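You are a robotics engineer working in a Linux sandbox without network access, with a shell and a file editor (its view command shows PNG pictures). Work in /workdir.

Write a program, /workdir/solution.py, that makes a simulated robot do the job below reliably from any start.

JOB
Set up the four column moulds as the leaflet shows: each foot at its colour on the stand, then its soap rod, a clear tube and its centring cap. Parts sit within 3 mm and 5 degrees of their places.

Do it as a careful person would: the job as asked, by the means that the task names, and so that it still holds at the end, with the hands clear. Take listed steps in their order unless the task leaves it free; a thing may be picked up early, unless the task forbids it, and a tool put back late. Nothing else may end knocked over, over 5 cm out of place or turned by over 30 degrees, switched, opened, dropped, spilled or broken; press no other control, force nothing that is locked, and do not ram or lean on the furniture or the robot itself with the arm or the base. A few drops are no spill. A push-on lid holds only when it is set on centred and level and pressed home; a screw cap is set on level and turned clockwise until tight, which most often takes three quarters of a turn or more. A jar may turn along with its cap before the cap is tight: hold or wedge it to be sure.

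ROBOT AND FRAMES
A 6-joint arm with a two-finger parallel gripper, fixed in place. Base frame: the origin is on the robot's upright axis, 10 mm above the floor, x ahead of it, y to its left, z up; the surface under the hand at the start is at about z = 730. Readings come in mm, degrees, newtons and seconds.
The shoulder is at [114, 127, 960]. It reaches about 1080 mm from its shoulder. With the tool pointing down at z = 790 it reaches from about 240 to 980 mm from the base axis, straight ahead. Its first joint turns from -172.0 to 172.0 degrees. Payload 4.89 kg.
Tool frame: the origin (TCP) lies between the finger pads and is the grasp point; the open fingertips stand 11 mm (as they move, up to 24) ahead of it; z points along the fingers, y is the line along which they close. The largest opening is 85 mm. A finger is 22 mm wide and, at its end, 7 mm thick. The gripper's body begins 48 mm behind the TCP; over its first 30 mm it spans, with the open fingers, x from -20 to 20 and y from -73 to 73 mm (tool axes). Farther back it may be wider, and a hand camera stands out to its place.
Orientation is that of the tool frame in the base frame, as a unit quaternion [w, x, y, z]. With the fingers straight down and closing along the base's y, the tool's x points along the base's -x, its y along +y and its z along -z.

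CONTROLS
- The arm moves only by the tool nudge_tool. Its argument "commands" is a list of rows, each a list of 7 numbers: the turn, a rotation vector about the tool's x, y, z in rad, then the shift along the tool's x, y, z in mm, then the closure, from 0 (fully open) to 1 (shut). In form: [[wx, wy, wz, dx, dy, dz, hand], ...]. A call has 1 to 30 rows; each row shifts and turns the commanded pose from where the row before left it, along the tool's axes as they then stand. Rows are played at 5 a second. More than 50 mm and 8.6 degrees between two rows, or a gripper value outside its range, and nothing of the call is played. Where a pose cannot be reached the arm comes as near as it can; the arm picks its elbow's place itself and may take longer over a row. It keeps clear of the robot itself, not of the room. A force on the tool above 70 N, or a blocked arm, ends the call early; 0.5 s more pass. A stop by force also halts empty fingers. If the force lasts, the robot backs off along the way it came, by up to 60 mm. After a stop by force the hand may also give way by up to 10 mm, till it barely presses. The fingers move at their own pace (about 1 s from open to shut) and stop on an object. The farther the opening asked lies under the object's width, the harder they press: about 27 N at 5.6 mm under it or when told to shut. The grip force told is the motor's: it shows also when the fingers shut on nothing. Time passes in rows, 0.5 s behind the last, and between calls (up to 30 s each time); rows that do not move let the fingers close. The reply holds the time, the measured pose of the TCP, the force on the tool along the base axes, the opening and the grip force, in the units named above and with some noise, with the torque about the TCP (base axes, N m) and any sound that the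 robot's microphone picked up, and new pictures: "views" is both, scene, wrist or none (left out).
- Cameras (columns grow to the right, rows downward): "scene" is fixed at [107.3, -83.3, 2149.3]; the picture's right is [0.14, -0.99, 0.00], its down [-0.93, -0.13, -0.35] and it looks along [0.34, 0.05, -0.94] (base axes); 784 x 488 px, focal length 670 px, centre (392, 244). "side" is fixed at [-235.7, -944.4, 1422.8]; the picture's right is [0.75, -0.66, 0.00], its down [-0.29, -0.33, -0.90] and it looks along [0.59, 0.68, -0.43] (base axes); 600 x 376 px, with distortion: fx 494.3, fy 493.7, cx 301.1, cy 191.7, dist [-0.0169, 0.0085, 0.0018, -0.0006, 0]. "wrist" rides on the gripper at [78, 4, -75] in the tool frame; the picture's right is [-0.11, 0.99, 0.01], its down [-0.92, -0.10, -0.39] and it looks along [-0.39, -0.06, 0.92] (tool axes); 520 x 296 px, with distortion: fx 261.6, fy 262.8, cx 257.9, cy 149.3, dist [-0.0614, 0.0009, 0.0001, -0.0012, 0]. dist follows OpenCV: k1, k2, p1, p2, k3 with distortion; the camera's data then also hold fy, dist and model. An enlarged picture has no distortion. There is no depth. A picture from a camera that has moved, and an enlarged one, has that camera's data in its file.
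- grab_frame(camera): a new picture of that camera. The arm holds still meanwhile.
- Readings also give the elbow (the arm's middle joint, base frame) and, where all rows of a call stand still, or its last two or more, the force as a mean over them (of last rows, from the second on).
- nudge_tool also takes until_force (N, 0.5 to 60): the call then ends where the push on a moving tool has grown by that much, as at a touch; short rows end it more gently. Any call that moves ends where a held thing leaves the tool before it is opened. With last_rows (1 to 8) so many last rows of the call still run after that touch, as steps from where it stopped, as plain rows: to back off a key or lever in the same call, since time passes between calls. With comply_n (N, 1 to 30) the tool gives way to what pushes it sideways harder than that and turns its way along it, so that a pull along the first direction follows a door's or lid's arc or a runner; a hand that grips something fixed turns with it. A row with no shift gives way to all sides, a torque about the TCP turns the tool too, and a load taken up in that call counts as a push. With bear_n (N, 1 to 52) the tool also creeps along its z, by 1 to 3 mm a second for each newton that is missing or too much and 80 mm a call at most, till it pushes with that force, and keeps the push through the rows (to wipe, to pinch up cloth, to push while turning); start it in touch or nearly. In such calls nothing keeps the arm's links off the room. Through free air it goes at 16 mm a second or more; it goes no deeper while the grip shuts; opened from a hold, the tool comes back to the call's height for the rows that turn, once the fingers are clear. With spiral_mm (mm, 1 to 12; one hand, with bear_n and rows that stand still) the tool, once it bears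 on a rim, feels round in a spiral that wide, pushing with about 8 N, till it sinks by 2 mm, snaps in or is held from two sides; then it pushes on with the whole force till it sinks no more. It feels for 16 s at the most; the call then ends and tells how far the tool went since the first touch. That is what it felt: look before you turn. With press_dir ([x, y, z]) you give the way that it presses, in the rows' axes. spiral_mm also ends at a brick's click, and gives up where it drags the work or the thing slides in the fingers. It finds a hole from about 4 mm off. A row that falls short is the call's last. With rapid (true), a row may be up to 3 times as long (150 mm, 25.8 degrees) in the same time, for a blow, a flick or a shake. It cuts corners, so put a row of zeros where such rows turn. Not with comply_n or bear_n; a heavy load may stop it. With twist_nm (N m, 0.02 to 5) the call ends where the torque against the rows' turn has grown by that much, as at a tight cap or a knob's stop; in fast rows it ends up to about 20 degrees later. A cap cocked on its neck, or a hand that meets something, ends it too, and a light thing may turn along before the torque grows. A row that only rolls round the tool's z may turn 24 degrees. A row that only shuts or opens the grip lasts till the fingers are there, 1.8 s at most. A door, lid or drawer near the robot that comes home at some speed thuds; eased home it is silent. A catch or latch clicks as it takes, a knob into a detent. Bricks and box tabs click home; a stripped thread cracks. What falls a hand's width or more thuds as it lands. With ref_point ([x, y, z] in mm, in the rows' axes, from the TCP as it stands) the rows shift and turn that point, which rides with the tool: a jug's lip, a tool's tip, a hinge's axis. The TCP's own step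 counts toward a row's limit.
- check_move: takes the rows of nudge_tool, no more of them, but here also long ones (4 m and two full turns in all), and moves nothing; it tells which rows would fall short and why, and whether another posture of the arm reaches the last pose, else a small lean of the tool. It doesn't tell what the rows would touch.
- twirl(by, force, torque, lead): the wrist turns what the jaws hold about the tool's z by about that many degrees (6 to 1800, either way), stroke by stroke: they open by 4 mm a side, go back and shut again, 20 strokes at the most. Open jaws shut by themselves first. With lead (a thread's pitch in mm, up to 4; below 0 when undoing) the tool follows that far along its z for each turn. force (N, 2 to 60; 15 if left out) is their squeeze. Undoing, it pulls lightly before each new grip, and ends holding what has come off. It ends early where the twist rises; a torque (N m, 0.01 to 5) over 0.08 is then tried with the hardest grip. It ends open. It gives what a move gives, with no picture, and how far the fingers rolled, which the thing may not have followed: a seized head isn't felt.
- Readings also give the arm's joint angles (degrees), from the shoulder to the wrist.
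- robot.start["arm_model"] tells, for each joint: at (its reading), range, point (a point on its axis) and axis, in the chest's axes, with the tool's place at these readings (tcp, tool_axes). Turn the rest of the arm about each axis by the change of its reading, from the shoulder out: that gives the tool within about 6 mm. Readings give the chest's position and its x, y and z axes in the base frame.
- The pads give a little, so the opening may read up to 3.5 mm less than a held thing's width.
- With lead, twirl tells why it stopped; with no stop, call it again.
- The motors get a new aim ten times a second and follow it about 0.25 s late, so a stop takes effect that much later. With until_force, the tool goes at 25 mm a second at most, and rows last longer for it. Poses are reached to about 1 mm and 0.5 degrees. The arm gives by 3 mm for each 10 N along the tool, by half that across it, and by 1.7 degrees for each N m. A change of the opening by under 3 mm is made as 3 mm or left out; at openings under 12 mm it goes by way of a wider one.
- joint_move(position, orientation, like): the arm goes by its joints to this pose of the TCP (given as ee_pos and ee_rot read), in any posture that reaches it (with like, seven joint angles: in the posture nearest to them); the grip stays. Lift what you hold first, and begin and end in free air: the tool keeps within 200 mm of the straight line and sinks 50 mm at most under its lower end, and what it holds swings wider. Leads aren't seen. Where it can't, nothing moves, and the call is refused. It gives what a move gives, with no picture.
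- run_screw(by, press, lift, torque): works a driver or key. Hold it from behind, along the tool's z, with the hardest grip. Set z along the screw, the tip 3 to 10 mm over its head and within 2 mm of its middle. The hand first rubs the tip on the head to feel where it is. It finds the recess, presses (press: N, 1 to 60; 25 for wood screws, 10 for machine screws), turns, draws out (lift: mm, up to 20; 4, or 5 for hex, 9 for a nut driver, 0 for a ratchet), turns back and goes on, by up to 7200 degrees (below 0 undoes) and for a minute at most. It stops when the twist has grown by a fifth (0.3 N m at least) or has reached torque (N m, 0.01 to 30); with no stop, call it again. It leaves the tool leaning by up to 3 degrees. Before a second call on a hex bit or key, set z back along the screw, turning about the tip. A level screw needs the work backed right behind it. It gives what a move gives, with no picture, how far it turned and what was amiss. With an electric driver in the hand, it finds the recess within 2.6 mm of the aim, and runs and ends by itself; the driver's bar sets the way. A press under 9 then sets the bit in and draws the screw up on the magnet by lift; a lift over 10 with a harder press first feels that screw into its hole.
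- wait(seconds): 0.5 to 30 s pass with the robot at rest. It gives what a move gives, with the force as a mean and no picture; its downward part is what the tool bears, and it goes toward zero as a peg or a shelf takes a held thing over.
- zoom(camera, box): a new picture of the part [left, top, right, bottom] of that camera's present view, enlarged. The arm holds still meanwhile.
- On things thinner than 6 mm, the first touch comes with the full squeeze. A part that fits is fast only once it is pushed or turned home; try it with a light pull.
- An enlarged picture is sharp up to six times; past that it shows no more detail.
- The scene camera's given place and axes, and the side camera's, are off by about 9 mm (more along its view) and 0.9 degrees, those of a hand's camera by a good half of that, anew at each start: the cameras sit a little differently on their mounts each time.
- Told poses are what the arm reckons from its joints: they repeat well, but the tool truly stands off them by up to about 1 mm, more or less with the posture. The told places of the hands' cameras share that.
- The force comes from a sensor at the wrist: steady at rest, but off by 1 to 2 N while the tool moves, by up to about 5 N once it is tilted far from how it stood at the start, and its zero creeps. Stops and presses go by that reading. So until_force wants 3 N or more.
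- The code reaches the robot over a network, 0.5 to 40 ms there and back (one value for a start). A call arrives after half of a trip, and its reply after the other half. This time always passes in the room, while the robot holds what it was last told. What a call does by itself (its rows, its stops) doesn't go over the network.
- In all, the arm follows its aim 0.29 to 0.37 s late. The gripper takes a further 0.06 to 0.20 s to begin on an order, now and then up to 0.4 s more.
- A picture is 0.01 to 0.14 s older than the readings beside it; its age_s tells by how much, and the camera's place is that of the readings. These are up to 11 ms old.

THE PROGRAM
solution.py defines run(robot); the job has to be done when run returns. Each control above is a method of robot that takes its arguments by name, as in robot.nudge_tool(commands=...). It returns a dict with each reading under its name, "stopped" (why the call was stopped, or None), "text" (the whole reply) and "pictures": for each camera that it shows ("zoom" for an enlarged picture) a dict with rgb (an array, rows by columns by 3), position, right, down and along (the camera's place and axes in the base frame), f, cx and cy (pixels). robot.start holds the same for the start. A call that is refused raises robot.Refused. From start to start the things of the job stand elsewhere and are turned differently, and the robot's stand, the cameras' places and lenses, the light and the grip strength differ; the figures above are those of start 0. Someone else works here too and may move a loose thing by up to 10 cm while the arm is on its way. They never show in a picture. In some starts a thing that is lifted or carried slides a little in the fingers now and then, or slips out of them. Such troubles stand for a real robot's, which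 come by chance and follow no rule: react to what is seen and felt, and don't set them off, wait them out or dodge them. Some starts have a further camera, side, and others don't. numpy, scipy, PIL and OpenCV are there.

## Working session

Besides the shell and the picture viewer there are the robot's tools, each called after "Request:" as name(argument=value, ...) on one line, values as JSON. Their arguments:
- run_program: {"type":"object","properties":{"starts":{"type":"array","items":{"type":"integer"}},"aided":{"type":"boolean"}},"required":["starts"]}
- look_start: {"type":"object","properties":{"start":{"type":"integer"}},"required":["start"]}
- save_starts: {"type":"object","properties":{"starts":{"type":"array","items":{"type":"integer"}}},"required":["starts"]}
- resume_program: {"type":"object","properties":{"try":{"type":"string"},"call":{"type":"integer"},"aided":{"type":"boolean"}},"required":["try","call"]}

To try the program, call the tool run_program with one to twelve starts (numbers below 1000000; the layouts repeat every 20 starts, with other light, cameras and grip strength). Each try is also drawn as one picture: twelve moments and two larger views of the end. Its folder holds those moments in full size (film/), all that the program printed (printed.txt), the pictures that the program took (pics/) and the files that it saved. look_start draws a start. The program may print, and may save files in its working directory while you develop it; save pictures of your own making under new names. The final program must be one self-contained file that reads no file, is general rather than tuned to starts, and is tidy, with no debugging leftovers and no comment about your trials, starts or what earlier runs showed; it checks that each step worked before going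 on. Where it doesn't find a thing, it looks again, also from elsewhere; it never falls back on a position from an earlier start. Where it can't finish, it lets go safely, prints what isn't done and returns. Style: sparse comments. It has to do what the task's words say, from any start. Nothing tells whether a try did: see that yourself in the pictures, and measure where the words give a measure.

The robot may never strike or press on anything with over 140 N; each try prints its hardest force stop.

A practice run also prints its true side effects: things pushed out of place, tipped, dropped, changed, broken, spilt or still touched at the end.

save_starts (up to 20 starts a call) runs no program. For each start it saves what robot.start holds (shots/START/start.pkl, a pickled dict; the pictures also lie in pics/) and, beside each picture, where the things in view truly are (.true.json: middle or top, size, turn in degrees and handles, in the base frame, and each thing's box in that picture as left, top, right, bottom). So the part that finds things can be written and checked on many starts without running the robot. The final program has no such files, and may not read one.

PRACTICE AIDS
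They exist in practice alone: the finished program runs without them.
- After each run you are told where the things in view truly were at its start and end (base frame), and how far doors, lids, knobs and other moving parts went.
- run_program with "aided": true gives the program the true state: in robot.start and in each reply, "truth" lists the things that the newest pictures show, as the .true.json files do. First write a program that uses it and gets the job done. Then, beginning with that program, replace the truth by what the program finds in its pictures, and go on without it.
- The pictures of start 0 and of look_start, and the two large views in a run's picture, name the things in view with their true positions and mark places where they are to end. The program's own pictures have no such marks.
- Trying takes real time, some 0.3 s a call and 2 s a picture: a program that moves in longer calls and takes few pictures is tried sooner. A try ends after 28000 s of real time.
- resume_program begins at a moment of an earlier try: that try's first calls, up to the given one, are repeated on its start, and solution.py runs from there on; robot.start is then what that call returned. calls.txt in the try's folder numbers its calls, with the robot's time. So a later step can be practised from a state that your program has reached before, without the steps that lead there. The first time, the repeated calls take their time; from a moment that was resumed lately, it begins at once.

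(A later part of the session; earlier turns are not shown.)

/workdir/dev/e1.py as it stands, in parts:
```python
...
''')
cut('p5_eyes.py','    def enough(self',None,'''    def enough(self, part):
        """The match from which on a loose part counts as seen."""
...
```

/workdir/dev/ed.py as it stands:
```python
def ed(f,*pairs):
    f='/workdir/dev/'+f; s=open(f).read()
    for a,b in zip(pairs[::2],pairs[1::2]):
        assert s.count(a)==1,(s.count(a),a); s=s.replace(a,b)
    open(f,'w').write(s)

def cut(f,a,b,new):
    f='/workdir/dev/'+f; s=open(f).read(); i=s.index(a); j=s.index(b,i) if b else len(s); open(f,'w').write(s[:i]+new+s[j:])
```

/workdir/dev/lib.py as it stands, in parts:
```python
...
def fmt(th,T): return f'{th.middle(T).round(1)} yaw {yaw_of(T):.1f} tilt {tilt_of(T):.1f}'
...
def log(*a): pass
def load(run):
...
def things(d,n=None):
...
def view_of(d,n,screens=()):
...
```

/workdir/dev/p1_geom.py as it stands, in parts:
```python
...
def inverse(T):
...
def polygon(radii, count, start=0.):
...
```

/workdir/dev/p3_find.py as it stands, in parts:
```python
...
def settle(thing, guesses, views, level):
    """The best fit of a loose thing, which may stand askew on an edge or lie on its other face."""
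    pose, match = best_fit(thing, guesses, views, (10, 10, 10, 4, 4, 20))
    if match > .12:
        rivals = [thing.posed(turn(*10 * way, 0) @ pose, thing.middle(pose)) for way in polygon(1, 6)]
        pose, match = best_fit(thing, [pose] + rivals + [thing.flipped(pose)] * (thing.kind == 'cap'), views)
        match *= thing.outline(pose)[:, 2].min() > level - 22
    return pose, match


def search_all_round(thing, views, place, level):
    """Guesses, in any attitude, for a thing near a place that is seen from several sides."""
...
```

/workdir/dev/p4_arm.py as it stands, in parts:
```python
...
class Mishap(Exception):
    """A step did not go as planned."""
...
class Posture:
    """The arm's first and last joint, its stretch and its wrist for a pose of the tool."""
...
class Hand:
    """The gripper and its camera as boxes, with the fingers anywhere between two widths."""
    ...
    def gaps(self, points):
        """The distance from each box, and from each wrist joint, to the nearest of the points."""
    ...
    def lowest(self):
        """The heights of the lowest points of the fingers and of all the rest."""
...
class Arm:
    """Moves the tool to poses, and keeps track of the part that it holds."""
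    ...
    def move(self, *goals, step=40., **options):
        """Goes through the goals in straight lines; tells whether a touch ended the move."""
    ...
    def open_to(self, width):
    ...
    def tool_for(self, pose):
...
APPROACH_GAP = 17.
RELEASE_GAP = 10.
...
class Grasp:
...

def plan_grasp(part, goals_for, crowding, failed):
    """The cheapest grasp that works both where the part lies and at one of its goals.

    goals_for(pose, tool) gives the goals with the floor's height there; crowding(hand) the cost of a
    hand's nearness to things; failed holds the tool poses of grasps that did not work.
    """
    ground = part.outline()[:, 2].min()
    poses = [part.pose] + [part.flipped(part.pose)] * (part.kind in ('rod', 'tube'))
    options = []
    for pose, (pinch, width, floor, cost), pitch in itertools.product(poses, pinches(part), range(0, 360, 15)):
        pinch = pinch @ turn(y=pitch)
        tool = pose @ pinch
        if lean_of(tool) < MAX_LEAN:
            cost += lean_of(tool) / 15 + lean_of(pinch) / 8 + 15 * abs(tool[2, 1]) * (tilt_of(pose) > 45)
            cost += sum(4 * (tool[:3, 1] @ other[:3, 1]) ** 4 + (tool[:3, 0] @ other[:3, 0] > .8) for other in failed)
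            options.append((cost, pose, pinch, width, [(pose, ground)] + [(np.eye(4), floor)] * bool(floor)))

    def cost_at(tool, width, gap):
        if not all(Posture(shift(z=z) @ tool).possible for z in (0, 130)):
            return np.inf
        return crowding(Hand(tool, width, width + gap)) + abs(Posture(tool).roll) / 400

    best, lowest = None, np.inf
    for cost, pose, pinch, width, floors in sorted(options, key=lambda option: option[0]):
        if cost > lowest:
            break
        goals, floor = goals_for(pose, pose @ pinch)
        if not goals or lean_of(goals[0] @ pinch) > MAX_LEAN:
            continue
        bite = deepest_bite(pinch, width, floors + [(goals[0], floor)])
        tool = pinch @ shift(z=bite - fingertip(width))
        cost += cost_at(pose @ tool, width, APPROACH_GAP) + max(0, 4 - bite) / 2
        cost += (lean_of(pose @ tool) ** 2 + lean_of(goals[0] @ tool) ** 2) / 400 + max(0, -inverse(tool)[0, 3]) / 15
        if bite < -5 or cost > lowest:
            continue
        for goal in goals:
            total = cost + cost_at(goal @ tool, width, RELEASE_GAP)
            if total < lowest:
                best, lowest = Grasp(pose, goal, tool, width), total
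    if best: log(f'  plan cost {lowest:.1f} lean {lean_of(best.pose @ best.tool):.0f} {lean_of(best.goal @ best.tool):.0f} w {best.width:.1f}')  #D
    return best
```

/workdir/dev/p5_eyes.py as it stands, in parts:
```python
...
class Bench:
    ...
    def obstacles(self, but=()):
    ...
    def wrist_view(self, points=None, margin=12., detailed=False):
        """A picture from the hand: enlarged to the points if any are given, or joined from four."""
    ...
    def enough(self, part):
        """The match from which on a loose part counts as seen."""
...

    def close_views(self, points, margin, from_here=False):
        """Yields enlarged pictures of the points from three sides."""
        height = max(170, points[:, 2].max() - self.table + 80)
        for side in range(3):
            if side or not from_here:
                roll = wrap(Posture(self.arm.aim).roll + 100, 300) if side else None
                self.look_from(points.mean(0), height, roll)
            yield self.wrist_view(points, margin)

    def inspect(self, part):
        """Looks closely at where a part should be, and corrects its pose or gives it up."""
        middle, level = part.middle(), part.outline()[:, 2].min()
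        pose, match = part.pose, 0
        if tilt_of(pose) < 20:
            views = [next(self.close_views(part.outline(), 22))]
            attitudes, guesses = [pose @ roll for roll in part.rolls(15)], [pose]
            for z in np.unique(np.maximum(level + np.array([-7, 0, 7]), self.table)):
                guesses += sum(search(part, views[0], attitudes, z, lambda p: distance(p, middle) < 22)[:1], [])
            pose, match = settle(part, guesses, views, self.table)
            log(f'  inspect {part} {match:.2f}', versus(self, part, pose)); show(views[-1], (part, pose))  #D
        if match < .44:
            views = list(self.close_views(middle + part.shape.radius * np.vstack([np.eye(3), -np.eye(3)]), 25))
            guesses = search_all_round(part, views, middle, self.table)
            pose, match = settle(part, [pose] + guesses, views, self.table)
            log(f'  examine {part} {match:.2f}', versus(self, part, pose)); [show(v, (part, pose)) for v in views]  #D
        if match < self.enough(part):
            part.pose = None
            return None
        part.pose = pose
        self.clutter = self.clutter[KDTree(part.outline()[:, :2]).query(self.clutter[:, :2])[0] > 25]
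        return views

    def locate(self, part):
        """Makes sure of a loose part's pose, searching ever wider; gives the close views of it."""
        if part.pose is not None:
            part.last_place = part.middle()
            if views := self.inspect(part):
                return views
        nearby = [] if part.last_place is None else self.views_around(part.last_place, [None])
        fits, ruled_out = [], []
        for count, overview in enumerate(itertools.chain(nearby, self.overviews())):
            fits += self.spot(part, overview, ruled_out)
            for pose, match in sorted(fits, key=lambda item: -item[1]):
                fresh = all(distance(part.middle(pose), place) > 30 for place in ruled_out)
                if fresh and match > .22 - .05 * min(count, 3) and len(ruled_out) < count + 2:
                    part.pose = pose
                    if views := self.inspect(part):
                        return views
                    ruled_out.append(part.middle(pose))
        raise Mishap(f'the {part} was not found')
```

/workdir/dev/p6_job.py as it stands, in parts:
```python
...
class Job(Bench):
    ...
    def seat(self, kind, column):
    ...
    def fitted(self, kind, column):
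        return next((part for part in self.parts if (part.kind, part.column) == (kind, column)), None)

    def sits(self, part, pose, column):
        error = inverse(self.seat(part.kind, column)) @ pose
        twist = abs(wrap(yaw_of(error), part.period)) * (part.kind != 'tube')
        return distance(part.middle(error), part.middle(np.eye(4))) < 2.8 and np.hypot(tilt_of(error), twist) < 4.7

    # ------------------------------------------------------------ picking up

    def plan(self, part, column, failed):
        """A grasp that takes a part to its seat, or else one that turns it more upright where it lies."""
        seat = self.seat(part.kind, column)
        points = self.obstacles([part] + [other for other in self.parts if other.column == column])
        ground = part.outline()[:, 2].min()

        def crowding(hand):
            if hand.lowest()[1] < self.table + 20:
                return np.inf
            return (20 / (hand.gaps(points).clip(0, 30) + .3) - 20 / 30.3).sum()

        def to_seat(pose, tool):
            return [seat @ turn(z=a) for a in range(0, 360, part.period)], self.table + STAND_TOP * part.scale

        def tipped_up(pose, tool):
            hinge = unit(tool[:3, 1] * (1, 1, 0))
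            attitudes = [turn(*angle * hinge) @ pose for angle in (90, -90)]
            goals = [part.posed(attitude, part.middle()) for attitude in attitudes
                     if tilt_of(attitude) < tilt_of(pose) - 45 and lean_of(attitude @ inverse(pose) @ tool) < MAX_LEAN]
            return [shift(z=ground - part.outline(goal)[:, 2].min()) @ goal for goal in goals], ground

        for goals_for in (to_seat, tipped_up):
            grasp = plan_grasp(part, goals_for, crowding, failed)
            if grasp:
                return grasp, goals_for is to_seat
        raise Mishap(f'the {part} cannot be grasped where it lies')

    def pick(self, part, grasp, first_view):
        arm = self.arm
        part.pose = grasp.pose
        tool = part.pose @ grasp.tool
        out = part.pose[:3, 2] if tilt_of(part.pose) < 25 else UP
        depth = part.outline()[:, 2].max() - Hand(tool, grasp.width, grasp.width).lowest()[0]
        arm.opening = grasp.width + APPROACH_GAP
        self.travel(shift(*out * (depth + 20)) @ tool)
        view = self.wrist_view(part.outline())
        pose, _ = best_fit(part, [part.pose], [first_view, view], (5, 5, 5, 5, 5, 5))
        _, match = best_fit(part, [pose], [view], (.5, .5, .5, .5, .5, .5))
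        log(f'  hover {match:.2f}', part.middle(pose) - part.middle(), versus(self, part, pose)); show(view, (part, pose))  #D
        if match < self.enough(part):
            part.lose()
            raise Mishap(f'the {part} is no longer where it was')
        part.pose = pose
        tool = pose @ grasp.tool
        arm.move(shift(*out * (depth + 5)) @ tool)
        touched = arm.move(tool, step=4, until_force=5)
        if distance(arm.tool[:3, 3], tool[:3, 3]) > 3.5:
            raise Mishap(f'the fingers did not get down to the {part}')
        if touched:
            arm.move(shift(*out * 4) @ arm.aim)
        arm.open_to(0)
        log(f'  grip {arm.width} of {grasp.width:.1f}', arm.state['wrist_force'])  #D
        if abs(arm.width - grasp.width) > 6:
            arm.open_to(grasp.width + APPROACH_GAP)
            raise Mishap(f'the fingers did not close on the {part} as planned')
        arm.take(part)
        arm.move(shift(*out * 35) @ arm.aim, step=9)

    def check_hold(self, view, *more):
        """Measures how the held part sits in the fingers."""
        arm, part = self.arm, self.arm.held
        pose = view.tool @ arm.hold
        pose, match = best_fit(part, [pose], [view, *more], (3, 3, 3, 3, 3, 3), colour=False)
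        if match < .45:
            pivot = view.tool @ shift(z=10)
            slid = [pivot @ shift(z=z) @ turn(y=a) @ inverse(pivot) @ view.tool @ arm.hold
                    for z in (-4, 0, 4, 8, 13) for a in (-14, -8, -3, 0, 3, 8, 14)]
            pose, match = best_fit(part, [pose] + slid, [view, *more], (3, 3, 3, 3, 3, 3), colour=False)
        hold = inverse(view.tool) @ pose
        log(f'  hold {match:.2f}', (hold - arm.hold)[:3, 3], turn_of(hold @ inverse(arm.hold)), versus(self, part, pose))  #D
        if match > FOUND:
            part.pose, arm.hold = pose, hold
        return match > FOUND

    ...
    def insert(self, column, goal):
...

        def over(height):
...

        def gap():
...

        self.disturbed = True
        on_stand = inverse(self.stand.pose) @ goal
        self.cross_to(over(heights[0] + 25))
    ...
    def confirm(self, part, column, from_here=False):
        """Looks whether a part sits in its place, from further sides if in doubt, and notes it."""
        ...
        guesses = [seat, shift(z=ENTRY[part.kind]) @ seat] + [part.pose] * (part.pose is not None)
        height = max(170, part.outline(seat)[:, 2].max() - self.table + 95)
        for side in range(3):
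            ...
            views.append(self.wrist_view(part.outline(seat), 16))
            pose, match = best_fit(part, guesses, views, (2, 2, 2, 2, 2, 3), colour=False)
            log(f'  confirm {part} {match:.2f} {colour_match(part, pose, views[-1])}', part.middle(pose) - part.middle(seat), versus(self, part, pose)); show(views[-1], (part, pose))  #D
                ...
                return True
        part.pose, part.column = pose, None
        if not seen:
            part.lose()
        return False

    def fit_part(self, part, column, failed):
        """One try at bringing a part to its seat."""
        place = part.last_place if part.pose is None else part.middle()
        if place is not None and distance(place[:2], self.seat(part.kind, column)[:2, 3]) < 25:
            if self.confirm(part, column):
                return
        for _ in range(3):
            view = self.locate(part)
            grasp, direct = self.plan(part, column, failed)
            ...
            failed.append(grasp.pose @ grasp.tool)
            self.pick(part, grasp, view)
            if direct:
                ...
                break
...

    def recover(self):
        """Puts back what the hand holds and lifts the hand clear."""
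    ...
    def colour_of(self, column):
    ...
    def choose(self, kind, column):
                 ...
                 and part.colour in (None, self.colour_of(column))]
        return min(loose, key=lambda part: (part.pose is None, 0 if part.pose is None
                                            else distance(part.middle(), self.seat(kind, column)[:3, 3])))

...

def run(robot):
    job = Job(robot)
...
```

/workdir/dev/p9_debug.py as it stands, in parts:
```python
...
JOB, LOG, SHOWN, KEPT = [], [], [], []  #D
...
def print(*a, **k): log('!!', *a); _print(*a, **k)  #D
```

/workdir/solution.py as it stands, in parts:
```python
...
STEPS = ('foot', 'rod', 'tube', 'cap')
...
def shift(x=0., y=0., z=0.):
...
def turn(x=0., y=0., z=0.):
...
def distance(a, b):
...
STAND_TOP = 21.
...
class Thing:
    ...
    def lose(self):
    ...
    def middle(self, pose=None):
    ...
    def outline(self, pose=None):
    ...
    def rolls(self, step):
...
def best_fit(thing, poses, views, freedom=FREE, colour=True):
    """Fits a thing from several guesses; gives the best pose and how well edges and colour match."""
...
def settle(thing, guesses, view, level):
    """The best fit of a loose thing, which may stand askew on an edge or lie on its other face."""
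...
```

```bash
cd /workdir/dev; cat > e2.py <<'E'
from ed import ed,cut
ed('p5_eyes.py','''    def close_views(self, points, margin, from_here=False):''','''    def close_views(self, points, margin, height=170, from_here=False):''',
'''        height = max(170, points[:, 2].max() - self.table + 80)''','''        height = max(height, points[:, 2].max() - self.table + 80)''',
'''            views = list(self.close_views(middle + part.shape.radius * np.vstack([np.eye(3), -np.eye(3)]), 25))''',
'''            reach = part.shape.radius + 25
            views = list(self.close_views(middle[None], reach, middle[2] - self.table + reach + 130))''',
'''        raise Mishap(f'the {part} was not found')''','''        part.last_place = None
        raise Mishap(f'the {part} was not found')''')
cut('p4_arm.py','def plan_grasp(','    ground = part','''def plan_grasp(part, goals_for, cost_here, cost_there, failed):
    """The cheapest grasp that works both where the part lies and at one of its goals.

    goals_for(pose, tool) gives the goals with the floor's height there; the two costs rate a pose of
    the hand; failed holds the tool poses of grasps that did not work.
    """
''')
cut('p4_arm.py','    def cost_at(tool','    best, lowest = None','')
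ed('p4_arm.py','cost += cost_at(pose @ tool, width, APPROACH_GAP)','cost += cost_here(Hand(pose @ tool, width, width + APPROACH_GAP))',
'cost + cost_at(goal @ tool, width, RELEASE_GAP)','cost + cost_there(Hand(goal @ tool, width, width + RELEASE_GAP))')
cut('p6_job.py','    def plan(self','        def tipped_up','''    def hand_cost(self, but):
        """A rating of hand poses by the arm's posture and by their nearness to all but some things."""
        points = self.obstacles(but)

        def cost(hand):
            reached = all(Posture(shift(z=z) @ hand.tool).possible for z in (0, 130))
            if not reached or hand.lowest()[1] < self.table + 20:
                return np.inf
            return (20 / (hand.gaps(points).clip(0, 30) + .3) - 20 / 30.3).sum() + abs(Posture(hand.tool).roll) / 400

        return cost

    def plan(self, part, column, failed):
        """A grasp that takes a part to its seat, or else one that turns it more upright where it lies."""
        ground = part.outline()[:, 2].min()

        def to_seat(pose, tool):
            return self.goals(part, column), self.table + STAND_TOP * part.scale

''')
ed('p6_job.py','''        for goals_for in (to_seat, tipped_up):
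            grasp = plan_grasp(part, goals_for, crowding, failed)
''','''        for goals_for, touched in ((to_seat, self.stack(column)), (tipped_up, [])):
            grasp = plan_grasp(part, goals_for, self.hand_cost([part]), self.hand_cost([part] + touched), failed)
''',
'''    def sits(self''','''    def stack(self, column):
        return list(filter(None, (self.fitted(kind, column) for kind in STEPS)))

    def goals(self, part, column):
        return [self.seat(part.kind, column) @ turn(z=angle) for angle in range(0, 360, part.period)]

    def sits(self''',
'def pick(self, part, grasp, first_view):','def pick(self, part, grasp, views):',
'[first_view, view]','views + [view]',
'''        arm.move(shift(*out * 35) @ arm.aim, step=9)
''','''        arm.move(shift(*out * 35) @ arm.aim, step=9)
        self.check_hold(self.wrist_view(part.outline()))
''',
'''        if match < .45:
''','''        if match < (.45 if part.shape.clear else .55):
''',
'''            pose, match = best_fit(part, [pose] + slid, [view''','''            slid += [view.tool @ arm.hold @ roll for roll in part.rolls(10)]
            pose, match = best_fit(part, [pose] + slid, [view''',
'''        self.disturbed = True
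        on_stand''','''        cost = self.hand_cost([part] + self.stack(column))
        goal = min([goal] + self.goals(part, column),
                   key=lambda pose: cost(Hand(arm.tool_for(pose), arm.width, arm.width + RELEASE_GAP)))
        self.disturbed = True
        on_stand''',
'view = self.locate(part)','views = self.locate(part)','self.pick(part, grasp, view)','self.pick(part, grasp, views)',
'''        place = part.last_place if part.pose is None else part.middle()
        if place is not None and distance(place[:2], self.seat(part.kind, column)[:2, 3]) < 25:
            if self.confirm(part, column):
                return
''','''        if self.way_to(part, column) < 25 and self.confirm(part, column):
            return
''',
'''    # ------------------------------------------------------------ picking up''','''    def way_to(self, part, column):
        place = part.last_place if part.pose is None else part.middle()
        return np.inf if place is None else distance(place[:2], self.seat(part.kind, column)[:2, 3])

    # ------------------------------------------------------------ picking up''')
cut('p6_job.py','        height = max(170, part.outline(seat)','            pose, match = best_fit(part, guesses','''        for view in self.close_views(part.outline(seat), 16, from_here=from_here):
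            views.append(view)
''')
ed('p6_job.py','''        part.pose, part.column = pose, None
        if not seen:
            part.lose()
''','''        part.pose, part.column = pose, None
''')
cut('p6_job.py','        return min(loose','def run(robot)','''        return min(loose, key=lambda part: (part.pose is None and self.way_to(part, column) > 25,
                                            self.way_to(part, column)))

    def open_steps(self):
        return [(kind, column) for kind in STEPS for column in range(4) if not self.fitted(kind, column)]

    def intact(self, column):
        return all(self.confirm(top, column) for top in self.stack(column)[-1:])

    def do_step(self, kind, column):
        """Fits one part; after a mishap it looks at the column so far and tries again."""
        failed = []
        for attempt in range(6):
            self.strictness = 1 - .04 * attempt
            try:
                log(f'== {kind} {column}')  #D
                disturbed, self.disturbed = self.disturbed, False
                if not disturbed or self.intact(column):
                    self.fit_part(self.choose(kind, column), column, failed)
                    self.disturbed = False
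                return True
            except (Mishap, self.robot.Refused) as mishap:
                print(f'{self.colour_of(column)} column: {mishap}')
                self.recover()
        return False

    def build(self):
        """Takes the steps in order; a column that gets stuck has another turn after the others."""
        setbacks = [0] * 4
        for _ in range(36):
            steps = [(kind, column) for kind, column in self.open_steps() if setbacks[column] < 2]
            if steps:
                kind, column = min(steps, key=lambda step: setbacks[step[1]])
                setbacks[column] += not self.do_step(kind, column)
            elif all(map(self.intact, range(4))):
                return


''')
E
python3 e2.py; cat >> p9_debug.py <<'E'
DROPS = set()  #D
_send, _rng = Arm.send, np.random.default_rng()  #D
def _dropsend(self, poses, **o):  #D
    p = self.held  #D
    key = p and JOB[0].parts.index(p)  #D
    if p and key in DROPS and not o:  #D
        if not hasattr(p, 'fuse'): p.fuse = _rng.uniform(40, 260)  #D
        for i, (a, b) in enumerate(zip([self.aim] + poses, poses)):  #D
            p.fuse -= distance(a[:3, 3], b[:3, 3])  #D
            if p.fuse < 0:  #D
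                DROPS.discard(key); _send(self, poses[:i + 1]); log('TESTDROP', p, p.middle())  #D
                self.held = None; self.open_to(self.width + 12); self.open_to(0); self.held = p  #D
                return _send(self, [self.aim])  #D
    return _send(self, poses, **o)  #D
Arm.send = _dropsend  #D
E
cat > build.sh <<'E'
#!/bin/bash
# build.sh final | build.sh ['extra python line']
cd /workdir/dev
if [ "$1" = final ]; then cat p[1-8]_*.py | grep -v '#D$' > ../solution.py; else cat p[1-9]_*.py > ../solution.py; echo "$1" >> ../solution.py; fi
python3 -c "import ast;ast.parse(open('/workdir/solution.py').read())"; wc -l ../solution.py
E
cat > t25.py <<'E'
from lib import *
print(KDTree(np.zeros((0,2))).query([1,2]))
d=load('011_start0')
for idx,ns in ((0,(17,18)),(5,(52,53)),(14,(92,95,102))):
    T=things(d,ns[0]); me=T[idx]; V=[view_of(d,n) for n in ns]; t=time.time()
    G=search_all_round(me,V,me.middle()+(5,-8,6),d['table']); t1=time.time()
    P,s=settle(me,G,V,d['table']); print(me,s,fmt(me,P),t1-t,time.time()-t1)
E
python3 t25.py; ls -l --time-style=full-iso ../runs/011_*/log.txt ../runs/011_*/solution.py | cut -c30-
```

```text
(inf, np.int64(0))
5 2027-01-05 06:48:44.378669583 +0000 ../runs/011_start0/log.txt
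3 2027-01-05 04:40:42.841425439 +0000 ../runs/011_start0/solution.py
9 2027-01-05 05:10:09.658425346 +0000 ../runs/011_start1/log.txt
3 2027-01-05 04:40:38.046360595 +0000 ../runs/011_start1/solution.py
8 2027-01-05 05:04:39.741085743 +0000 ../runs/011_start3/log.txt
3 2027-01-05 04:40:44.505774159 +0000 ../runs/011_start3/solution.py
0 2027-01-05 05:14:25.428490703 +0000 ../runs/011_start4/log.txt
3 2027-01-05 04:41:07.462392571 +0000 ../runs/011_start4/solution.py
2 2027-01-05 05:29:00.753262100 +0000 ../runs/011_start5/log.txt
3 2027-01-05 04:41:02.206444214 +0000 ../runs/011_start5/solution.py
5 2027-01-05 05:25:00.821398091 +0000 ../runs/011_start6/log.txt
3 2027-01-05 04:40:39.052109854 +0000 ../runs/011_start6/solution.pyTraceback (most recent call last):
  File "/workdir/dev/t25.py", line 6, in <module>
    G=search_all_round(me,V,me.middle()+(5,-8,6),d['table']); t1=time.time()
  File "/workdir/dev/p3_find.py", line 85, in search_all_round
    for attitude in thing.all_round():
                    ~~~~~~~~~~~~~~~^^
  File "/workdir/dev/p2_vision.py", line 50, in all_round
    rolls = self.rolls(step)
  File "/workdir/dev/p2_vision.py", line 35, in rolls
    return [turn(z=a) for a in np.linspace(0, self.period, -(-self.period // step), endpoint=False)]
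                                              ^^^^^^^^^^^
  File "/workdir/dev/p2_vision.py", line 32, in period
    return {'foot': 360, 'tube': 15}.get(self.kind) or 360 // SYMMETRY[self.colour]
                                                              ~~~~~~~~^^^^^^^^^^^^^
KeyError: None
```

```bash
cd /workdir/dev; sed -i 's/((0,(17,18)),(5,(52,53))/((1,(17,18)),(6,(52,53))/' t25.py; python3 t25.py
```

```text
(inf, np.int64(0))
yellow foot 0.6460931055734199 [623.5 208.8 757.4] yaw 179.8 tilt 0.2 9.251246690750122 1.748119592666626
red rod 0.594381476248926 [ 739.7 -280.8  796.7] yaw -70.9 tilt 0.4 8.337632894515991 1.4676811695098877
tube 0.5632808616798145 [ 677.9 -346.1  783.7] yaw 3.5 tilt 0.2 1.667478084564209 2.5042710304260254
```

```bash
cd /workdir/dev; cat > e3.py <<'E'
from ed import ed,cut
ed('p3_find.py','''        pose, match = best_fit(thing, [pose] + rivals''','''        top = shift(*thing.points(pose, 2 * thing.shape.middle * (pose[2, 2] > 0)))
        rivals += [top @ turn(*3 * way, 0) @ inverse(top) @ pose for way in polygon(1, 6)]
        pose, match = best_fit(thing, [pose] + rivals''')
ed('p6_job.py','pose, _ = best_fit(part, [part.pose], views + [view], (5, 5, 5, 5, 5, 5))','pose, _ = settle(part, [part.pose], views + [view], self.table)',
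'''        if match < self.enough(part):
            part.lose()''','''        if match < self.enough(part) or distance(part.outline(pose), part.outline()).max() > 15:
            part.lose()''')
E
python3 e3.py; ./build.sh 'DROPS.update([int(_rng.integers(4)), 4+int(_rng.integers(2)), 6+int(_rng.integers(2)), 8+int(_rng.integers(4)), 12+int(_rng.integers(4))])'
```

```text
1602 ../solution.py
```

Request:
run_program(starts=[7,9,11,12,14,15], aided=true)

```text
start 7: the program ran to its end; ended at 1534 s after 672 calls; force stops 0; side effects: column tube0 on the floor; picture: runs/012_start7/film.png
truly, at the start (base frame, mm): column mould stand middle [637.0, -178.0, 748.0], turned -2.0 degrees; yellow mould foot middle [501.0, 123.0, 762.0], turned 174.0 degrees; yellow soap star rod middle [523.0, -363.0, 800.0], turned -148.0 degrees; clear mould tube middle [382.0, -480.0, 785.0], turned -84.0 degrees; yellow centring cap middle [466.0, 236.0, 753.0], turned 109.0 degrees; red mould foot middle [429.0, 84.0, 759.0], turned 150.0 degrees; red soap heart rod middle [672.0, -395.0, 800.0], turned -52.0 degrees; clear mould tube middle [488.0, -460.0, 789.0], turned 178.0 degrees; red centring cap middle [753.0, 187.0, 750.0], turned 169.0 degrees; purple mould foot middle [735.0, 13.0, 754.0], turned 72.0 degrees; purple soap hexagon rod middle [449.0, -347.0, 800.0], turned -104.0 degrees; clear mould tube middle [591.0, -492.0, 789.0], turned 131.0 degrees; purple centring cap middle [542.0, 191.0, 753.0], turned -51.0 degrees; green mould foot middle [573.0, 95.0, 762.0], turned -179.0 degrees; green soap leaf rod middle [598.0, -379.0, 800.0], turned 77.0 degrees; clear mould tube middle [767.0, -454.0, 781.0], turned 113.0 degrees
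truly, at the end (base frame, mm): column mould stand middle [638.0, -178.0, 748.0], turned -2.0 degrees; yellow mould foot middle [527.0, -167.0, 767.0], turned -2.0 degrees; yellow soap star rod middle [536.0, -263.0, 760.0], turned -155.0 degrees; clear mould tube middle [-316.0, -641.0, 22.0], turned -52.0 degrees; yellow centring cap middle [466.0, 236.0, 753.0], turned 109.0 degrees; red mould foot middle [601.0, -169.0, 767.0], turned -2.0 degrees; red soap heart rod middle [602.0, -169.0, 821.0], turned -1.0 degrees; clear mould tube middle [601.0, -169.0, 812.0], turned 140.0 degrees; red centring cap middle [602.0, -169.0, 853.0], turned -1.0 degrees; purple mould foot middle [675.0, -172.0, 767.0], turned -2.0 degrees; purple soap hexagon rod middle [675.0, -172.0, 821.0], turned -2.0 degrees; clear mould tube middle [674.0, -171.0, 812.0], turned -122.0 degrees; purple centring cap middle [674.0, -171.0, 853.0], turned -2.0 degrees; green mould foot middle [749.0, -174.0, 767.0], turned -2.0 degrees; green soap leaf rod middle [749.0, -174.0, 821.0], turned -2.0 degrees; clear mould tube middle [749.0, -174.0, 812.0], turned 148.0 degrees
red column: the red foot left the fingers
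yellow column: the yellow rod left the fingers
yellow column: the fingers did not get down to the yellow rod
yellow column: the fingers did not get down to the yellow rod
yellow column: the fingers did not get down to the yellow rod
yellow column: the fingers did not get down to the yellow rod
yellow column: the fingers did not get down to the yellow rod
purple column: the purple rod left the fingers
red column: the tube left the fingers
purple column: the tube is no longer where it was
purple column: the purple cap left the fingers
yellow column: the fingers did not get down to the yellow rod
yellow column: the fingers did not get down to the yellow rod
yellow column: the fingers did not get down to the yellow rod
yellow column: the fingers did not get down to the yellow rod
yellow column: the fingers did not get down to the yellow rod
yellow column: the fingers did not get down to the yellow rod
Not done: yellow rod, yellow tube, yellow cap

start 9: the program ran to its end; ended at 1743 s after 635 calls; force stops 0; side effects: none; picture: runs/012_start9/film.png
truly, at the start (base frame, mm): column mould stand middle [637.0, -9.0, 752.0], turned -3.0 degrees; yellow mould foot middle [665.0, 252.0, 766.0], turned -109.0 degrees; yellow soap star rod middle [582.0, -278.0, 803.0], turned -74.0 degrees; clear mould tube middle [484.0, -370.0, 792.0], turned 85.0 degrees; yellow centring cap middle [654.0, 353.0, 758.0], turned -62.0 degrees; red mould foot middle [476.0, 176.0, 766.0], turned 62.0 degrees; red soap heart rod middle [730.0, -292.0, 803.0], turned -17.0 degrees; clear mould tube middle [583.0, -355.0, 792.0], turned -70.0 degrees; red centring cap middle [756.0, 369.0, 758.0], turned 52.0 degrees; purple mould foot middle [577.0, 216.0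, 766.0], turned -21.0 degrees; purple soap hexagon rod middle [506.0, -273.0, 803.0], turned 153.0 degrees; clear mould tube middle [677.0, -409.0, 792.0], turned 7.0 degrees; purple centring cap middle [462.0, 305.0, 758.0], turned -32.0 degrees; green mould foot middle [739.0, 243.0, 766.0], turned 137.0 degrees; green soap leaf rod middle [655.0, -284.0, 803.0], turned -50.0 degrees; clear mould tube middle [812.0, -368.0, 784.0], turned -122.0 degrees
truly, at the end (base frame, mm): column mould stand middle [638.0, -8.0, 752.0], turned -3.0 degrees; yellow mould foot middle [659.0, 252.0, 766.0], turned -109.0 degrees; yellow soap star rod middle [582.0, -278.0, 803.0], turned -74.0 degrees; clear mould tube middle [602.0, 2.0, 815.0], turned 39.0 degrees; yellow centring cap middle [654.0, 353.0, 758.0], turned -62.0 degrees; red mould foot middle [602.0, 2.0, 770.0], turned -3.0 degrees; red soap heart rod middle [603.0, 1.0, 823.0], turned -2.0 degrees; clear mould tube middle [747.0, -5.0, 815.0], turned -15.0 degrees; red centring cap middle [603.0, 2.0, 855.0], turned -2.0 degrees; purple mould foot middle [675.0, -2.0, 770.0], turned -3.0 degrees; purple soap hexagon rod middle [675.0, -2.0, 823.0], turned -122.0 degrees; clear mould tube middle [675.0, -3.0, 815.0], turned 114.0 degrees; purple centring cap middle [675.0, -2.0, 855.0], turned -63.0 degrees; green mould foot middle [747.0, -6.0, 770.0], turned -3.0 degrees; green soap leaf rod middle [746.0, -6.0, 823.0], turned -3.0 degrees; clear mould tube middle [906.0, -343.0, 766.0], turned -51.0 degrees
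yellow column: the fingers did not get down to the yellow foot
yellow column: the fingers did not get down to the yellow foot
yellow column: the fingers did not get down to the yellow foot
yellow column: the fingers did not get down to the yellow foot
yellow column: the fingers did not get down to the yellow foot
yellow column: the fingers did not get down to the yellow foot
red column: the red foot left the fingers
purple column: the purple foot left the fingers
purple column: the purple rod left the fingers
red column: the tube left the fingers
purple column: the tube left the fingers
yellow column: the fingers did not get down to the yellow foot
yellow column: the fingers did not get down to the yellow foot
yellow column: the fingers did not get down to the yellow foot
yellow column: the fingers did not get down to the yellow foot
yellow column: the fingers did not get down to the yellow foot
yellow column: the fingers did not get down to the yellow foot
Not done: yellow foot, yellow rod, yellow tube, yellow cap

start 11: the program ran to its end; ended at 1167 s after 623 calls; force stops 0; side effects: none; picture: runs/012_start11/film.png
truly, at the start (base frame, mm): column mould stand middle [663.0, -128.0, 743.0], turned 60.0 degrees; yellow mould foot middle [733.0, 135.0, 757.0], turned 52.0 degrees; yellow soap star rod middle [570.0, -364.0, 796.0], turned -168.0 degrees; clear mould tube middle [462.0, -432.0, 785.0], turned 76.0 degrees; yellow centring cap middle [460.0, 238.0, 748.0], turned -74.0 degrees; red mould foot middle [463.0, 104.0, 757.0], turned -144.0 degrees; red soap heart rod middle [724.0, -399.0, 796.0], turned -21.0 degrees; clear mould tube middle [545.0, -462.0, 785.0], turned -141.0 degrees; red centring cap middle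 [634.0, 230.0, 748.0], turned -129.0 degrees; purple mould foot middle [642.0, 125.0, 757.0], turned 31.0 degrees; purple soap hexagon rod middle [494.0, -348.0, 796.0], turned 142.0 degrees; clear mould tube middle [609.0, -476.0, 785.0], turned -25.0 degrees; purple centring cap middle [513.0, 189.0, 748.0], turned -115.0 degrees; green mould foot middle [556.0, 115.0, 757.0], turned -89.0 degrees; green soap leaf rod middle [647.0, -380.0, 796.0], turned 123.0 degrees; clear mould tube middle [700.0, -477.0, 785.0], turned -123.0 degrees
truly, at the end (base frame, mm): column mould stand middle [663.0, -128.0, 743.0], turned 60.0 degrees; yellow mould foot middle [599.0, -222.0, 762.0], turned 60.0 degrees; yellow soap star rod middle [601.0, -223.0, 818.0], turned -84.0 degrees; clear mould tube middle [714.0, -25.0, 809.0], turned -102.0 degrees; yellow centring cap middle [600.0, -223.0, 851.0], turned -156.0 degrees; red mould foot middle [637.0, -157.0, 762.0], turned 60.0 degrees; red soap heart rod middle [638.0, -158.0, 818.0], turned 59.0 degrees; clear mould tube middle [600.0, -223.0, 809.0], turned 151.0 degrees; red centring cap middle [638.0, -157.0, 851.0], turned 59.0 degrees; purple mould foot middle [676.0, -91.0, 762.0], turned 60.0 degrees; purple soap hexagon rod middle [676.0, -91.0, 818.0], turned 180.0 degrees; clear mould tube middle [638.0, -158.0, 809.0], turned 60.0 degrees; purple centring cap middle [675.0, -91.0, 851.0], turned -60.0 degrees; green mould foot middle [714.0, -26.0, 762.0], turned 60.0 degrees; green soap leaf rod middle [714.0, -26.0, 818.0], turned 60.0 degrees; clear mould tube middle [675.0, -91.0, 809.0], turned -28.0 degrees
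purple column: the purple foot is no longer where it was
green column: the green foot left the fingers
yellow column: the yellow rod left the fingers
green column: the green rod left the fingers
green column: the tube left the fingers
green column: the green cap left the fingers
All four moulds are set up.

start 12: the program ran to its end; ended at 1320 s after 579 calls; force stops 0; side effects: column tube1 was dropped, not set down; picture: runs/012_start12/film.png
truly, at the start (base frame, mm): column mould stand middle [627.0, -99.0, 760.0], turned 10.0 degrees; yellow mould foot middle [671.0, 177.0, 775.0], turned 167.0 degrees; yellow soap star rod middle [560.0, -298.0, 815.0], turned -128.0 degrees; clear mould tube middle [506.0, -360.0, 803.0], turned -140.0 degrees; yellow centring cap middle [525.0, 325.0, 766.0], turned 178.0 degrees; red mould foot middle [520.0, 183.0, 774.0], turned -165.0 degrees; red soap heart rod middle [717.0, -269.0, 815.0], turned -29.0 degrees; clear mould tube middle [571.0, -419.0, 803.0], turned -60.0 degrees; red centring cap middle [786.0, 289.0, 766.0], turned -27.0 degrees; purple mould foot middle [768.0, 62.0, 767.0], turned -146.0 degrees; purple soap hexagon rod middle [482.0, -313.0, 815.0], turned -22.0 degrees; clear mould tube middle [688.0, -464.0, 795.0], turned -144.0 degrees; purple centring cap middle [630.0, 297.0, 766.0], turned 105.0 degrees; green mould foot middle [598.0, 224.0, 775.0], turned 62.0 degrees; green soap leaf rod middle [639.0, -283.0, 815.0], turned 177.0 degrees; clear mould tube middle [744.0, -332.0, 803.0], turned -88.0 degrees
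truly, at the end (base frame, mm): column mould stand middle [627.0, -99.0, 760.0], turned 10.0 degrees; yellow mould foot middle [511.0, -113.0, 780.0], turned 10.0 degrees; yellow soap star rod middle [511.0, -114.0, 837.0], turned 154.0 degrees; clear mould tube middle [511.0, -113.0, 828.0], turned -112.0 degrees; yellow centring cap middle [511.0, -112.0, 871.0], turned 154.0 degrees; red mould foot middle [543.0, 47.0, 767.0], turned -173.0 degrees; red soap heart rod middle [717.0, -269.0, 815.0], turned -29.0 degrees; clear mould tube middle [569.0, -422.0, 803.0], turned -63.0 degrees; red centring cap middle [786.0, 289.0, 766.0], turned -27.0 degrees; purple mould foot middle [664.0, -85.0, 780.0], turned 10.0 degrees; purple soap hexagon rod middle [664.0, -86.0, 837.0], turned 10.0 degrees; clear mould tube middle [742.0, -72.0, 828.0], turned -178.0 degrees; purple centring cap middle [664.0, -86.0, 871.0], turned 11.0 degrees; green mould foot middle [741.0, -71.0, 780.0], turned 10.0 degrees; green soap leaf rod middle [742.0, -72.0, 837.0], turned -170.0 degrees; clear mould tube middle [664.0, -86.0, 828.0], turned -69.0 degrees
red column: the red foot left the fingers
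red column: the fingers did not get down to the red foot
red column: the fingers did not close on the red foot as planned
red column: the fingers did not close on the red foot as planned
red column: the fingers did not close on the red foot as planned
red column: the fingers did not get down to the red foot
green column: the green rod left the fingers
green column: the tube left the fingers
purple column: the purple cap left the fingers
red column: the fingers did not close on the red foot as planned
red column: the fingers did not close on the red foot as planned
red column: the fingers did not get down to the red foot
red column: the fingers did not close on the red foot as planned
red column: the fingers did not close on the red foot as planned
red column: the fingers did not get down to the red foot
Not done: red foot, red rod, red tube, red cap

start 14: the program ran to its end; ended at 1915 s after 779 calls; force stops 0; side effects: none; picture: runs/012_start14/film.png
truly, at the start (base frame, mm): column mould stand middle [555.0, 2.0, 743.0], turned -92.0 degrees; yellow mould foot middle [545.0, 295.0, 757.0], turned 169.0 degrees; yellow soap star rod middle [490.0, -237.0, 797.0], turned -115.0 degrees; clear mould tube middle [419.0, -355.0, 785.0], turned -8.0 degrees; yellow centring cap middle [347.0, 418.0, 749.0], turned 29.0 degrees; red mould foot middle [634.0, 262.0, 757.0], turned -61.0 degrees; red soap heart rod middle [646.0, -255.0, 797.0], turned -46.0 degrees; clear mould tube middle [478.0, -304.0, 785.0], turned 0.0 degrees; red centring cap middle [668.0, 388.0, 748.0], turned 22.0 degrees; purple mould foot middle [378.0, 296.0, 757.0], turned -84.0 degrees; purple soap hexagon rod middle [410.0, -228.0, 797.0], turned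 139.0 degrees; clear mould tube middle [579.0, -374.0, 785.0], turned -170.0 degrees; purple centring cap middle [468.0, 388.0, 749.0], turned -88.0 degrees; green mould foot middle [451.0, 309.0, 757.0], turned 90.0 degrees; green soap leaf rod middle [568.0, -246.0, 797.0], turned -173.0 degrees; clear mould tube middle [836.0, -196.0, 777.0], turned 180.0 degrees
truly, at the end (base frame, mm): column mould stand middle [555.0, 2.0, 743.0], turned -92.0 degrees; yellow mould foot middle [567.0, 118.0, 762.0], turned -92.0 degrees; yellow soap star rod middle [568.0, 116.0, 818.0], turned -164.0 degrees; clear mould tube middle [558.0, -115.0, 809.0], turned 20.0 degrees; yellow centring cap middle [567.0, 117.0, 852.0], turned 51.0 degrees; red mould foot middle [564.0, 40.0, 762.0], turned -92.0 degrees; red soap heart rod middle [564.0, 40.0, 818.0], turned -93.0 degrees; clear mould tube middle [561.0, -37.0, 809.0], turned -39.0 degrees; red centring cap middle [564.0, 40.0, 852.0], turned -95.0 degrees; purple mould foot middle [561.0, -37.0, 762.0], turned -92.0 degrees; purple soap hexagon rod middle [561.0, -38.0, 818.0], turned 88.0 degrees; clear mould tube middle [564.0, 41.0, 809.0], turned 168.0 degrees; purple centring cap middle [561.0, -37.0, 852.0], turned 148.0 degrees; green mould foot middle [558.0, -115.0, 762.0], turned -92.0 degrees; green soap leaf rod middle [557.0, -115.0, 818.0], turned -93.0 degrees; clear mould tube middle [566.0, 117.0, 809.0], turned -93.0 degrees
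purple column: the purple foot left the fingers
purple column: the purple foot is no longer where it was
purple column: the fingers did not get down to the purple foot
purple column: the fingers did not get down to the purple foot
purple column: the fingers did not get down to the purple foot
purple column: the fingers did not get down to the purple foot
yellow column: the yellow rod left the fingers
green column: the green rod left the fingers
red column: the tube left the fingers
red column: the red cap left the fingers
red column: the fingers did not get down to the red cap
red column: the red cap is no longer where it was
purple column: the fingers did not get down to the purple foot
purple column: the fingers did not get down to the purple foot
purple column: the fingers did not get down to the purple foot
purple column: the fingers did not get down to the purple foot
All four moulds are set up.

start 15: the simulator could not run this start; take another
```

```bash
cd /workdir; grep -A42 -m1 '== foot 0' runs/012_start9/log.txt; echo; grep -A60 -m1 'TESTDROP purple foot' runs/012_start14/log.txt
```

```text
67 == foot 0
106   inspect yellow foot 0.40 #17 t1.1 ERR [ 1.0 -0.8  0.1] 0.1
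119   examine yellow foot 0.52 #20 t179.7 ERR [  0.9  -0.1 -13.3] -84.7
119   plan cost 117.6 lean 30 60 w 41.0
162   hover 0.56 [-0.1  0.0 -0.0] #21 t179.6 ERR [  0.8  -0.1 -13.4] -49.8
167    stop row 9: the force on the tool chang [666.7, 263.7, 772.9] [-0.6, -0.1, 0.5] 58.5
167 !! yellow column: the fingers did not get down to the yellow foot
168 == foot 0
190   examine yellow foot 0.50 #24 t179.4 ERR [  0.8  -0.4 -13.9] 135.9
190   plan cost 93.4 lean 30 60 w 41.0
233   hover 0.54 [-0.2  0.0  0.3] #25 t179.5 ERR [  0.6  -0.3 -13.7] -130.2
239    stop row 9: the force on the tool chang [665.7, 264.0, 772.9] [-0.7, -0.3, 0.3] 58.5
239 !! yellow column: the fingers did not get down to the yellow foot
240 == foot 0
261   examine yellow foot 0.49 #28 t179.3 ERR [  0.2  -0.4 -14.2] 121.8
261   plan cost 89.4 lean 30 60 w 41.0
305   hover 0.51 [-0.1  0.1  0.6] #29 t178.7 ERR [  0.1  -0.3 -13.6] -106.6
310    stop row 9: the force on the tool chang [664.6, 263.5, 773.1] [-1.5, -1.0, 0.7] 58.5
310 !! yellow column: the fingers did not get down to the yellow foot
312 == foot 0
333   examine yellow foot 0.49 #32 t179.3 ERR [  1.1  -0.5 -13.8] 152.5
333   plan cost 85.7 lean 30 60 w 41.0
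374   hover 0.53 [-0.2  0.0  0.3] #33 t179.2 ERR [  0.9  -0.5 -13.5] -117.7
380    stop row 10: the force on the tool chan [663.7, 264.9, 772.9] [-1.7, -0.9, 0.5] 58.5
380 !! yellow column: the fingers did not get down to the yellow foot
382 == foot 0
402   examine yellow foot 0.50 #36 t179.2 ERR [  0.3   0.4 -13.8] 142.5
402   plan cost 89.7 lean 30 60 w 41.0
447   hover 0.53 [-0.1  0.0  0.2] #37 t179.3 ERR [  0.2   0.5 -13.5] -127.6
452    stop row 10: the force on the tool chan [663.5, 264.6, 772.9] [-1.0, -0.7, 1.8] 58.5
452 !! yellow column: the fingers did not get down to the yellow foot
454 == foot 0
475   examine yellow foot 0.53 #40 t179.5 ERR [ -0.0   0.4 -13.6] 154.1
475   plan cost 92.0 lean 30 60 w 41.0
518   hover 0.52 [-0.1  0.0  0.0] #41 t179.5 ERR [ -0.2   0.4 -13.5] -113.5
523    stop row 5: the force on the tool chang [661.9, 264.7, 789.2] [-0.6, -1.4, -0.8] 58.5
523 !! yellow column: the fingers did not get down to the yellow foot
525 == foot 1
537   inspect red foot 0.58 #42 t0.2 ERR [ 0.1  1.1 -0.4] 0.0
537   plan cost 2.5 lean 0 0 w 41.0
546   hover 0.68 [ 0.0 -0.8 -1.3] #43 t0.3 ERR [ 0.1  0.3 -1.8] -0.1
552   grip 40.8 of 41.0 [-1.3, -0.8, 3.6]
554   hold 0.65 [ 1.1  0.7 -1.5] [-0.4  0.4 -0.2] #44 t0.6 ERR [-0.3 -0.4  0.2] 0.2

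195 TESTDROP purple foot [469.4 129.5 833.9]
200 !! purple column: the purple foot left the fingers
204 == foot 2
206   spot purple foot 0.42 #36 t1.2 ERR [-0.8  0.3  1.6] -0.3
211   inspect purple foot 0.58 #37 t0.1 ERR [-0.6  0.2  1.1] -0.2
211   plan cost 5.0 lean 0 0 w 43.7
219   hover 0.00 [ 0.1  0.0 -0.3] #38 t0.2 ERR [81.5 39.2  0.8] -4.1
219 !! purple column: the purple foot is no longer where it was
222 == foot 2
225   spot purple foot 0.35 #39 t1.2 ERR [-0.6 -0.0 -2.1] 0.6
225   spot purple foot 0.03 #39 t2.3 ERR [ 117.9 -112.6   12.7] -12.0
225   spot purple foot 0.03 #39 t1.4 ERR [  5.8 -31.2   6.7] 87.3
225   spot purple foot 0.03 #39 t4.1 ERR [32.1 10.2 15.2] -9.9
225   spot purple foot 0.01 #39 t3.6 ERR [ 139.4 -137.1    6.3] -135.3
225   spot purple foot 0.52 #39 t170.6 ERR [-0.3  0.8 -8.2] -115.2
246   examine purple foot 0.60 #42 t179.6 ERR [ -0.3   0.5 -13.5] -33.2
246   plan cost 37.1 lean 30 60 w 43.7
278   hover 0.54 [-0.0  0.0 -0.3] #43 t179.7 ERR [ -0.3   0.6 -13.8] -89.0
282    stop row 5: the force on the tool chang [391.9, 106.6, 772.6] [-0.7, -0.9, 0.1] 60.7
282 !! purple column: the fingers did not get down to the purple foot
284 == foot 2
297   examine purple foot 0.60 #46 t179.5 ERR [ -0.2   0.4 -13.4] 112.7
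297   plan cost 40.5 lean 30 60 w 43.7
322   hover 0.50 [-0.1 -0.1 -0.5] #47 t179.6 ERR [ -0.2   0.3 -13.9] -12.5
326    stop row 5: the force on the tool chang [381.7, 107.0, 771.2] [0.2, -0.4, 0.3] 61.1
326 !! purple column: the fingers did not get down to the purple foot
328 == foot 2
341   examine purple foot 0.55 #50 t179.6 ERR [ -0.5   0.5 -14.1] -136.3
341   plan cost 42.9 lean 30 60 w 43.7
368   hover 0.54 [ 0.0 -0.0 -0.1] #51 t179.9 ERR [ -0.4   0.5 -14.1] -111.0
372    stop row 5: the force on the tool chang [391.4, 106.9, 772.1] [0.6, -1.1, 0.3] 60.7
372 !! purple column: the fingers did not get down to the purple foot
374 == foot 2
386   examine purple foot 0.59 #54 t179.5 ERR [ -0.3   0.1 -13.3] 88.6
386   plan cost 45.9 lean 30 60 w 43.7
418   hover 0.50 [-0.0  0.0 -0.5] #55 t179.6 ERR [ -0.3   0.1 -13.8] -125.1
423    stop row 10: the force on the tool chan [393.4, 84.2, 753.8] [-0.5, -1.0, 2.0] 60.7
423 !! purple column: the fingers did not get down to the purple foot
425 == foot 3
428   inspect green foot 0.60 #56 t0.4 ERR [-0.2 -0.2  1.7] 0.1
428   plan cost 2.5 lean 0 0 w 43.7
436   hover 0.67 [-0.2 -0.1 -0.8] #57 t0.3 ERR [-0.4 -0.3  0.9] 0.2
442   grip 43.2 of 43.7 [-0.5, -0.1, 1.0]
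444   hold 0.71 [ 0.5  0.5 -0.7] [ 0.2  0.3 -0.1] #58 t0.2 ERR [-0.4 -0.6  0.9] 0.3
450   stand 0.56 1.00 [0.2 0.6 0.5]
450   hold 0.68 [-0.1  0.1  0.1] [-0.1 -0.1 -0.1] #60 t0.3 ERR [-0.2  0.8  0.7] -0.3
457   hold 0.72 [ 0.0 -0.0 -0.0] [ 0.0 -0.0  0.1] #62 t0.3 ERR [0.4 0.4 0.3] -0.4
457   support stand 0.68 [0.2 0.2 0.5] #62 t0.0 ERR [-0.5  0.5 -0.1] -0.3
460    stop row 8: the force on the tool chang [557.7, -114.3, 789.2] [-0.7, -0.5, 0.8] 43.2
460   push 0.6 [ 0.2 -0.5]
464   confirm green foot 0.66 [1.0] [0.3 0.5 1.6] #63 t0.8 ERR [-0.1  1.3  1.3] -0.3
464 == rod 0
466   inspect yellow rod 0.47 #64 t2.1 ERR [-2.1  0.5  3.3] -0.0
466   plan cost 0.6 lean 2 0 w 25.2
472   hover 0.55 [ 0.3  0.3 -3.1] #65 t0.1 ERR [-1.7  0.8  0.3] 0.1
479   grip 25.1 of 25.2 [-1.0, -0.7, 0.3]
481   hold 0.67 [0.1 0.5 0.1] [-0.2  0.1 -0.2] #66 t0.2 ERR [-1.0  1.0  0.9] 0.3
482 TESTDROP yellow rod [ 488.9 -235.7  865.1]
486 !! yellow column: the yellow rod left the fingers
490 == rod 0
494   confirm yellow foot 0.55 [1.0] [-1.0  0.7  1.9] #67 t1.1 ERR [-0.9  0.8  1.6] -0.4
```

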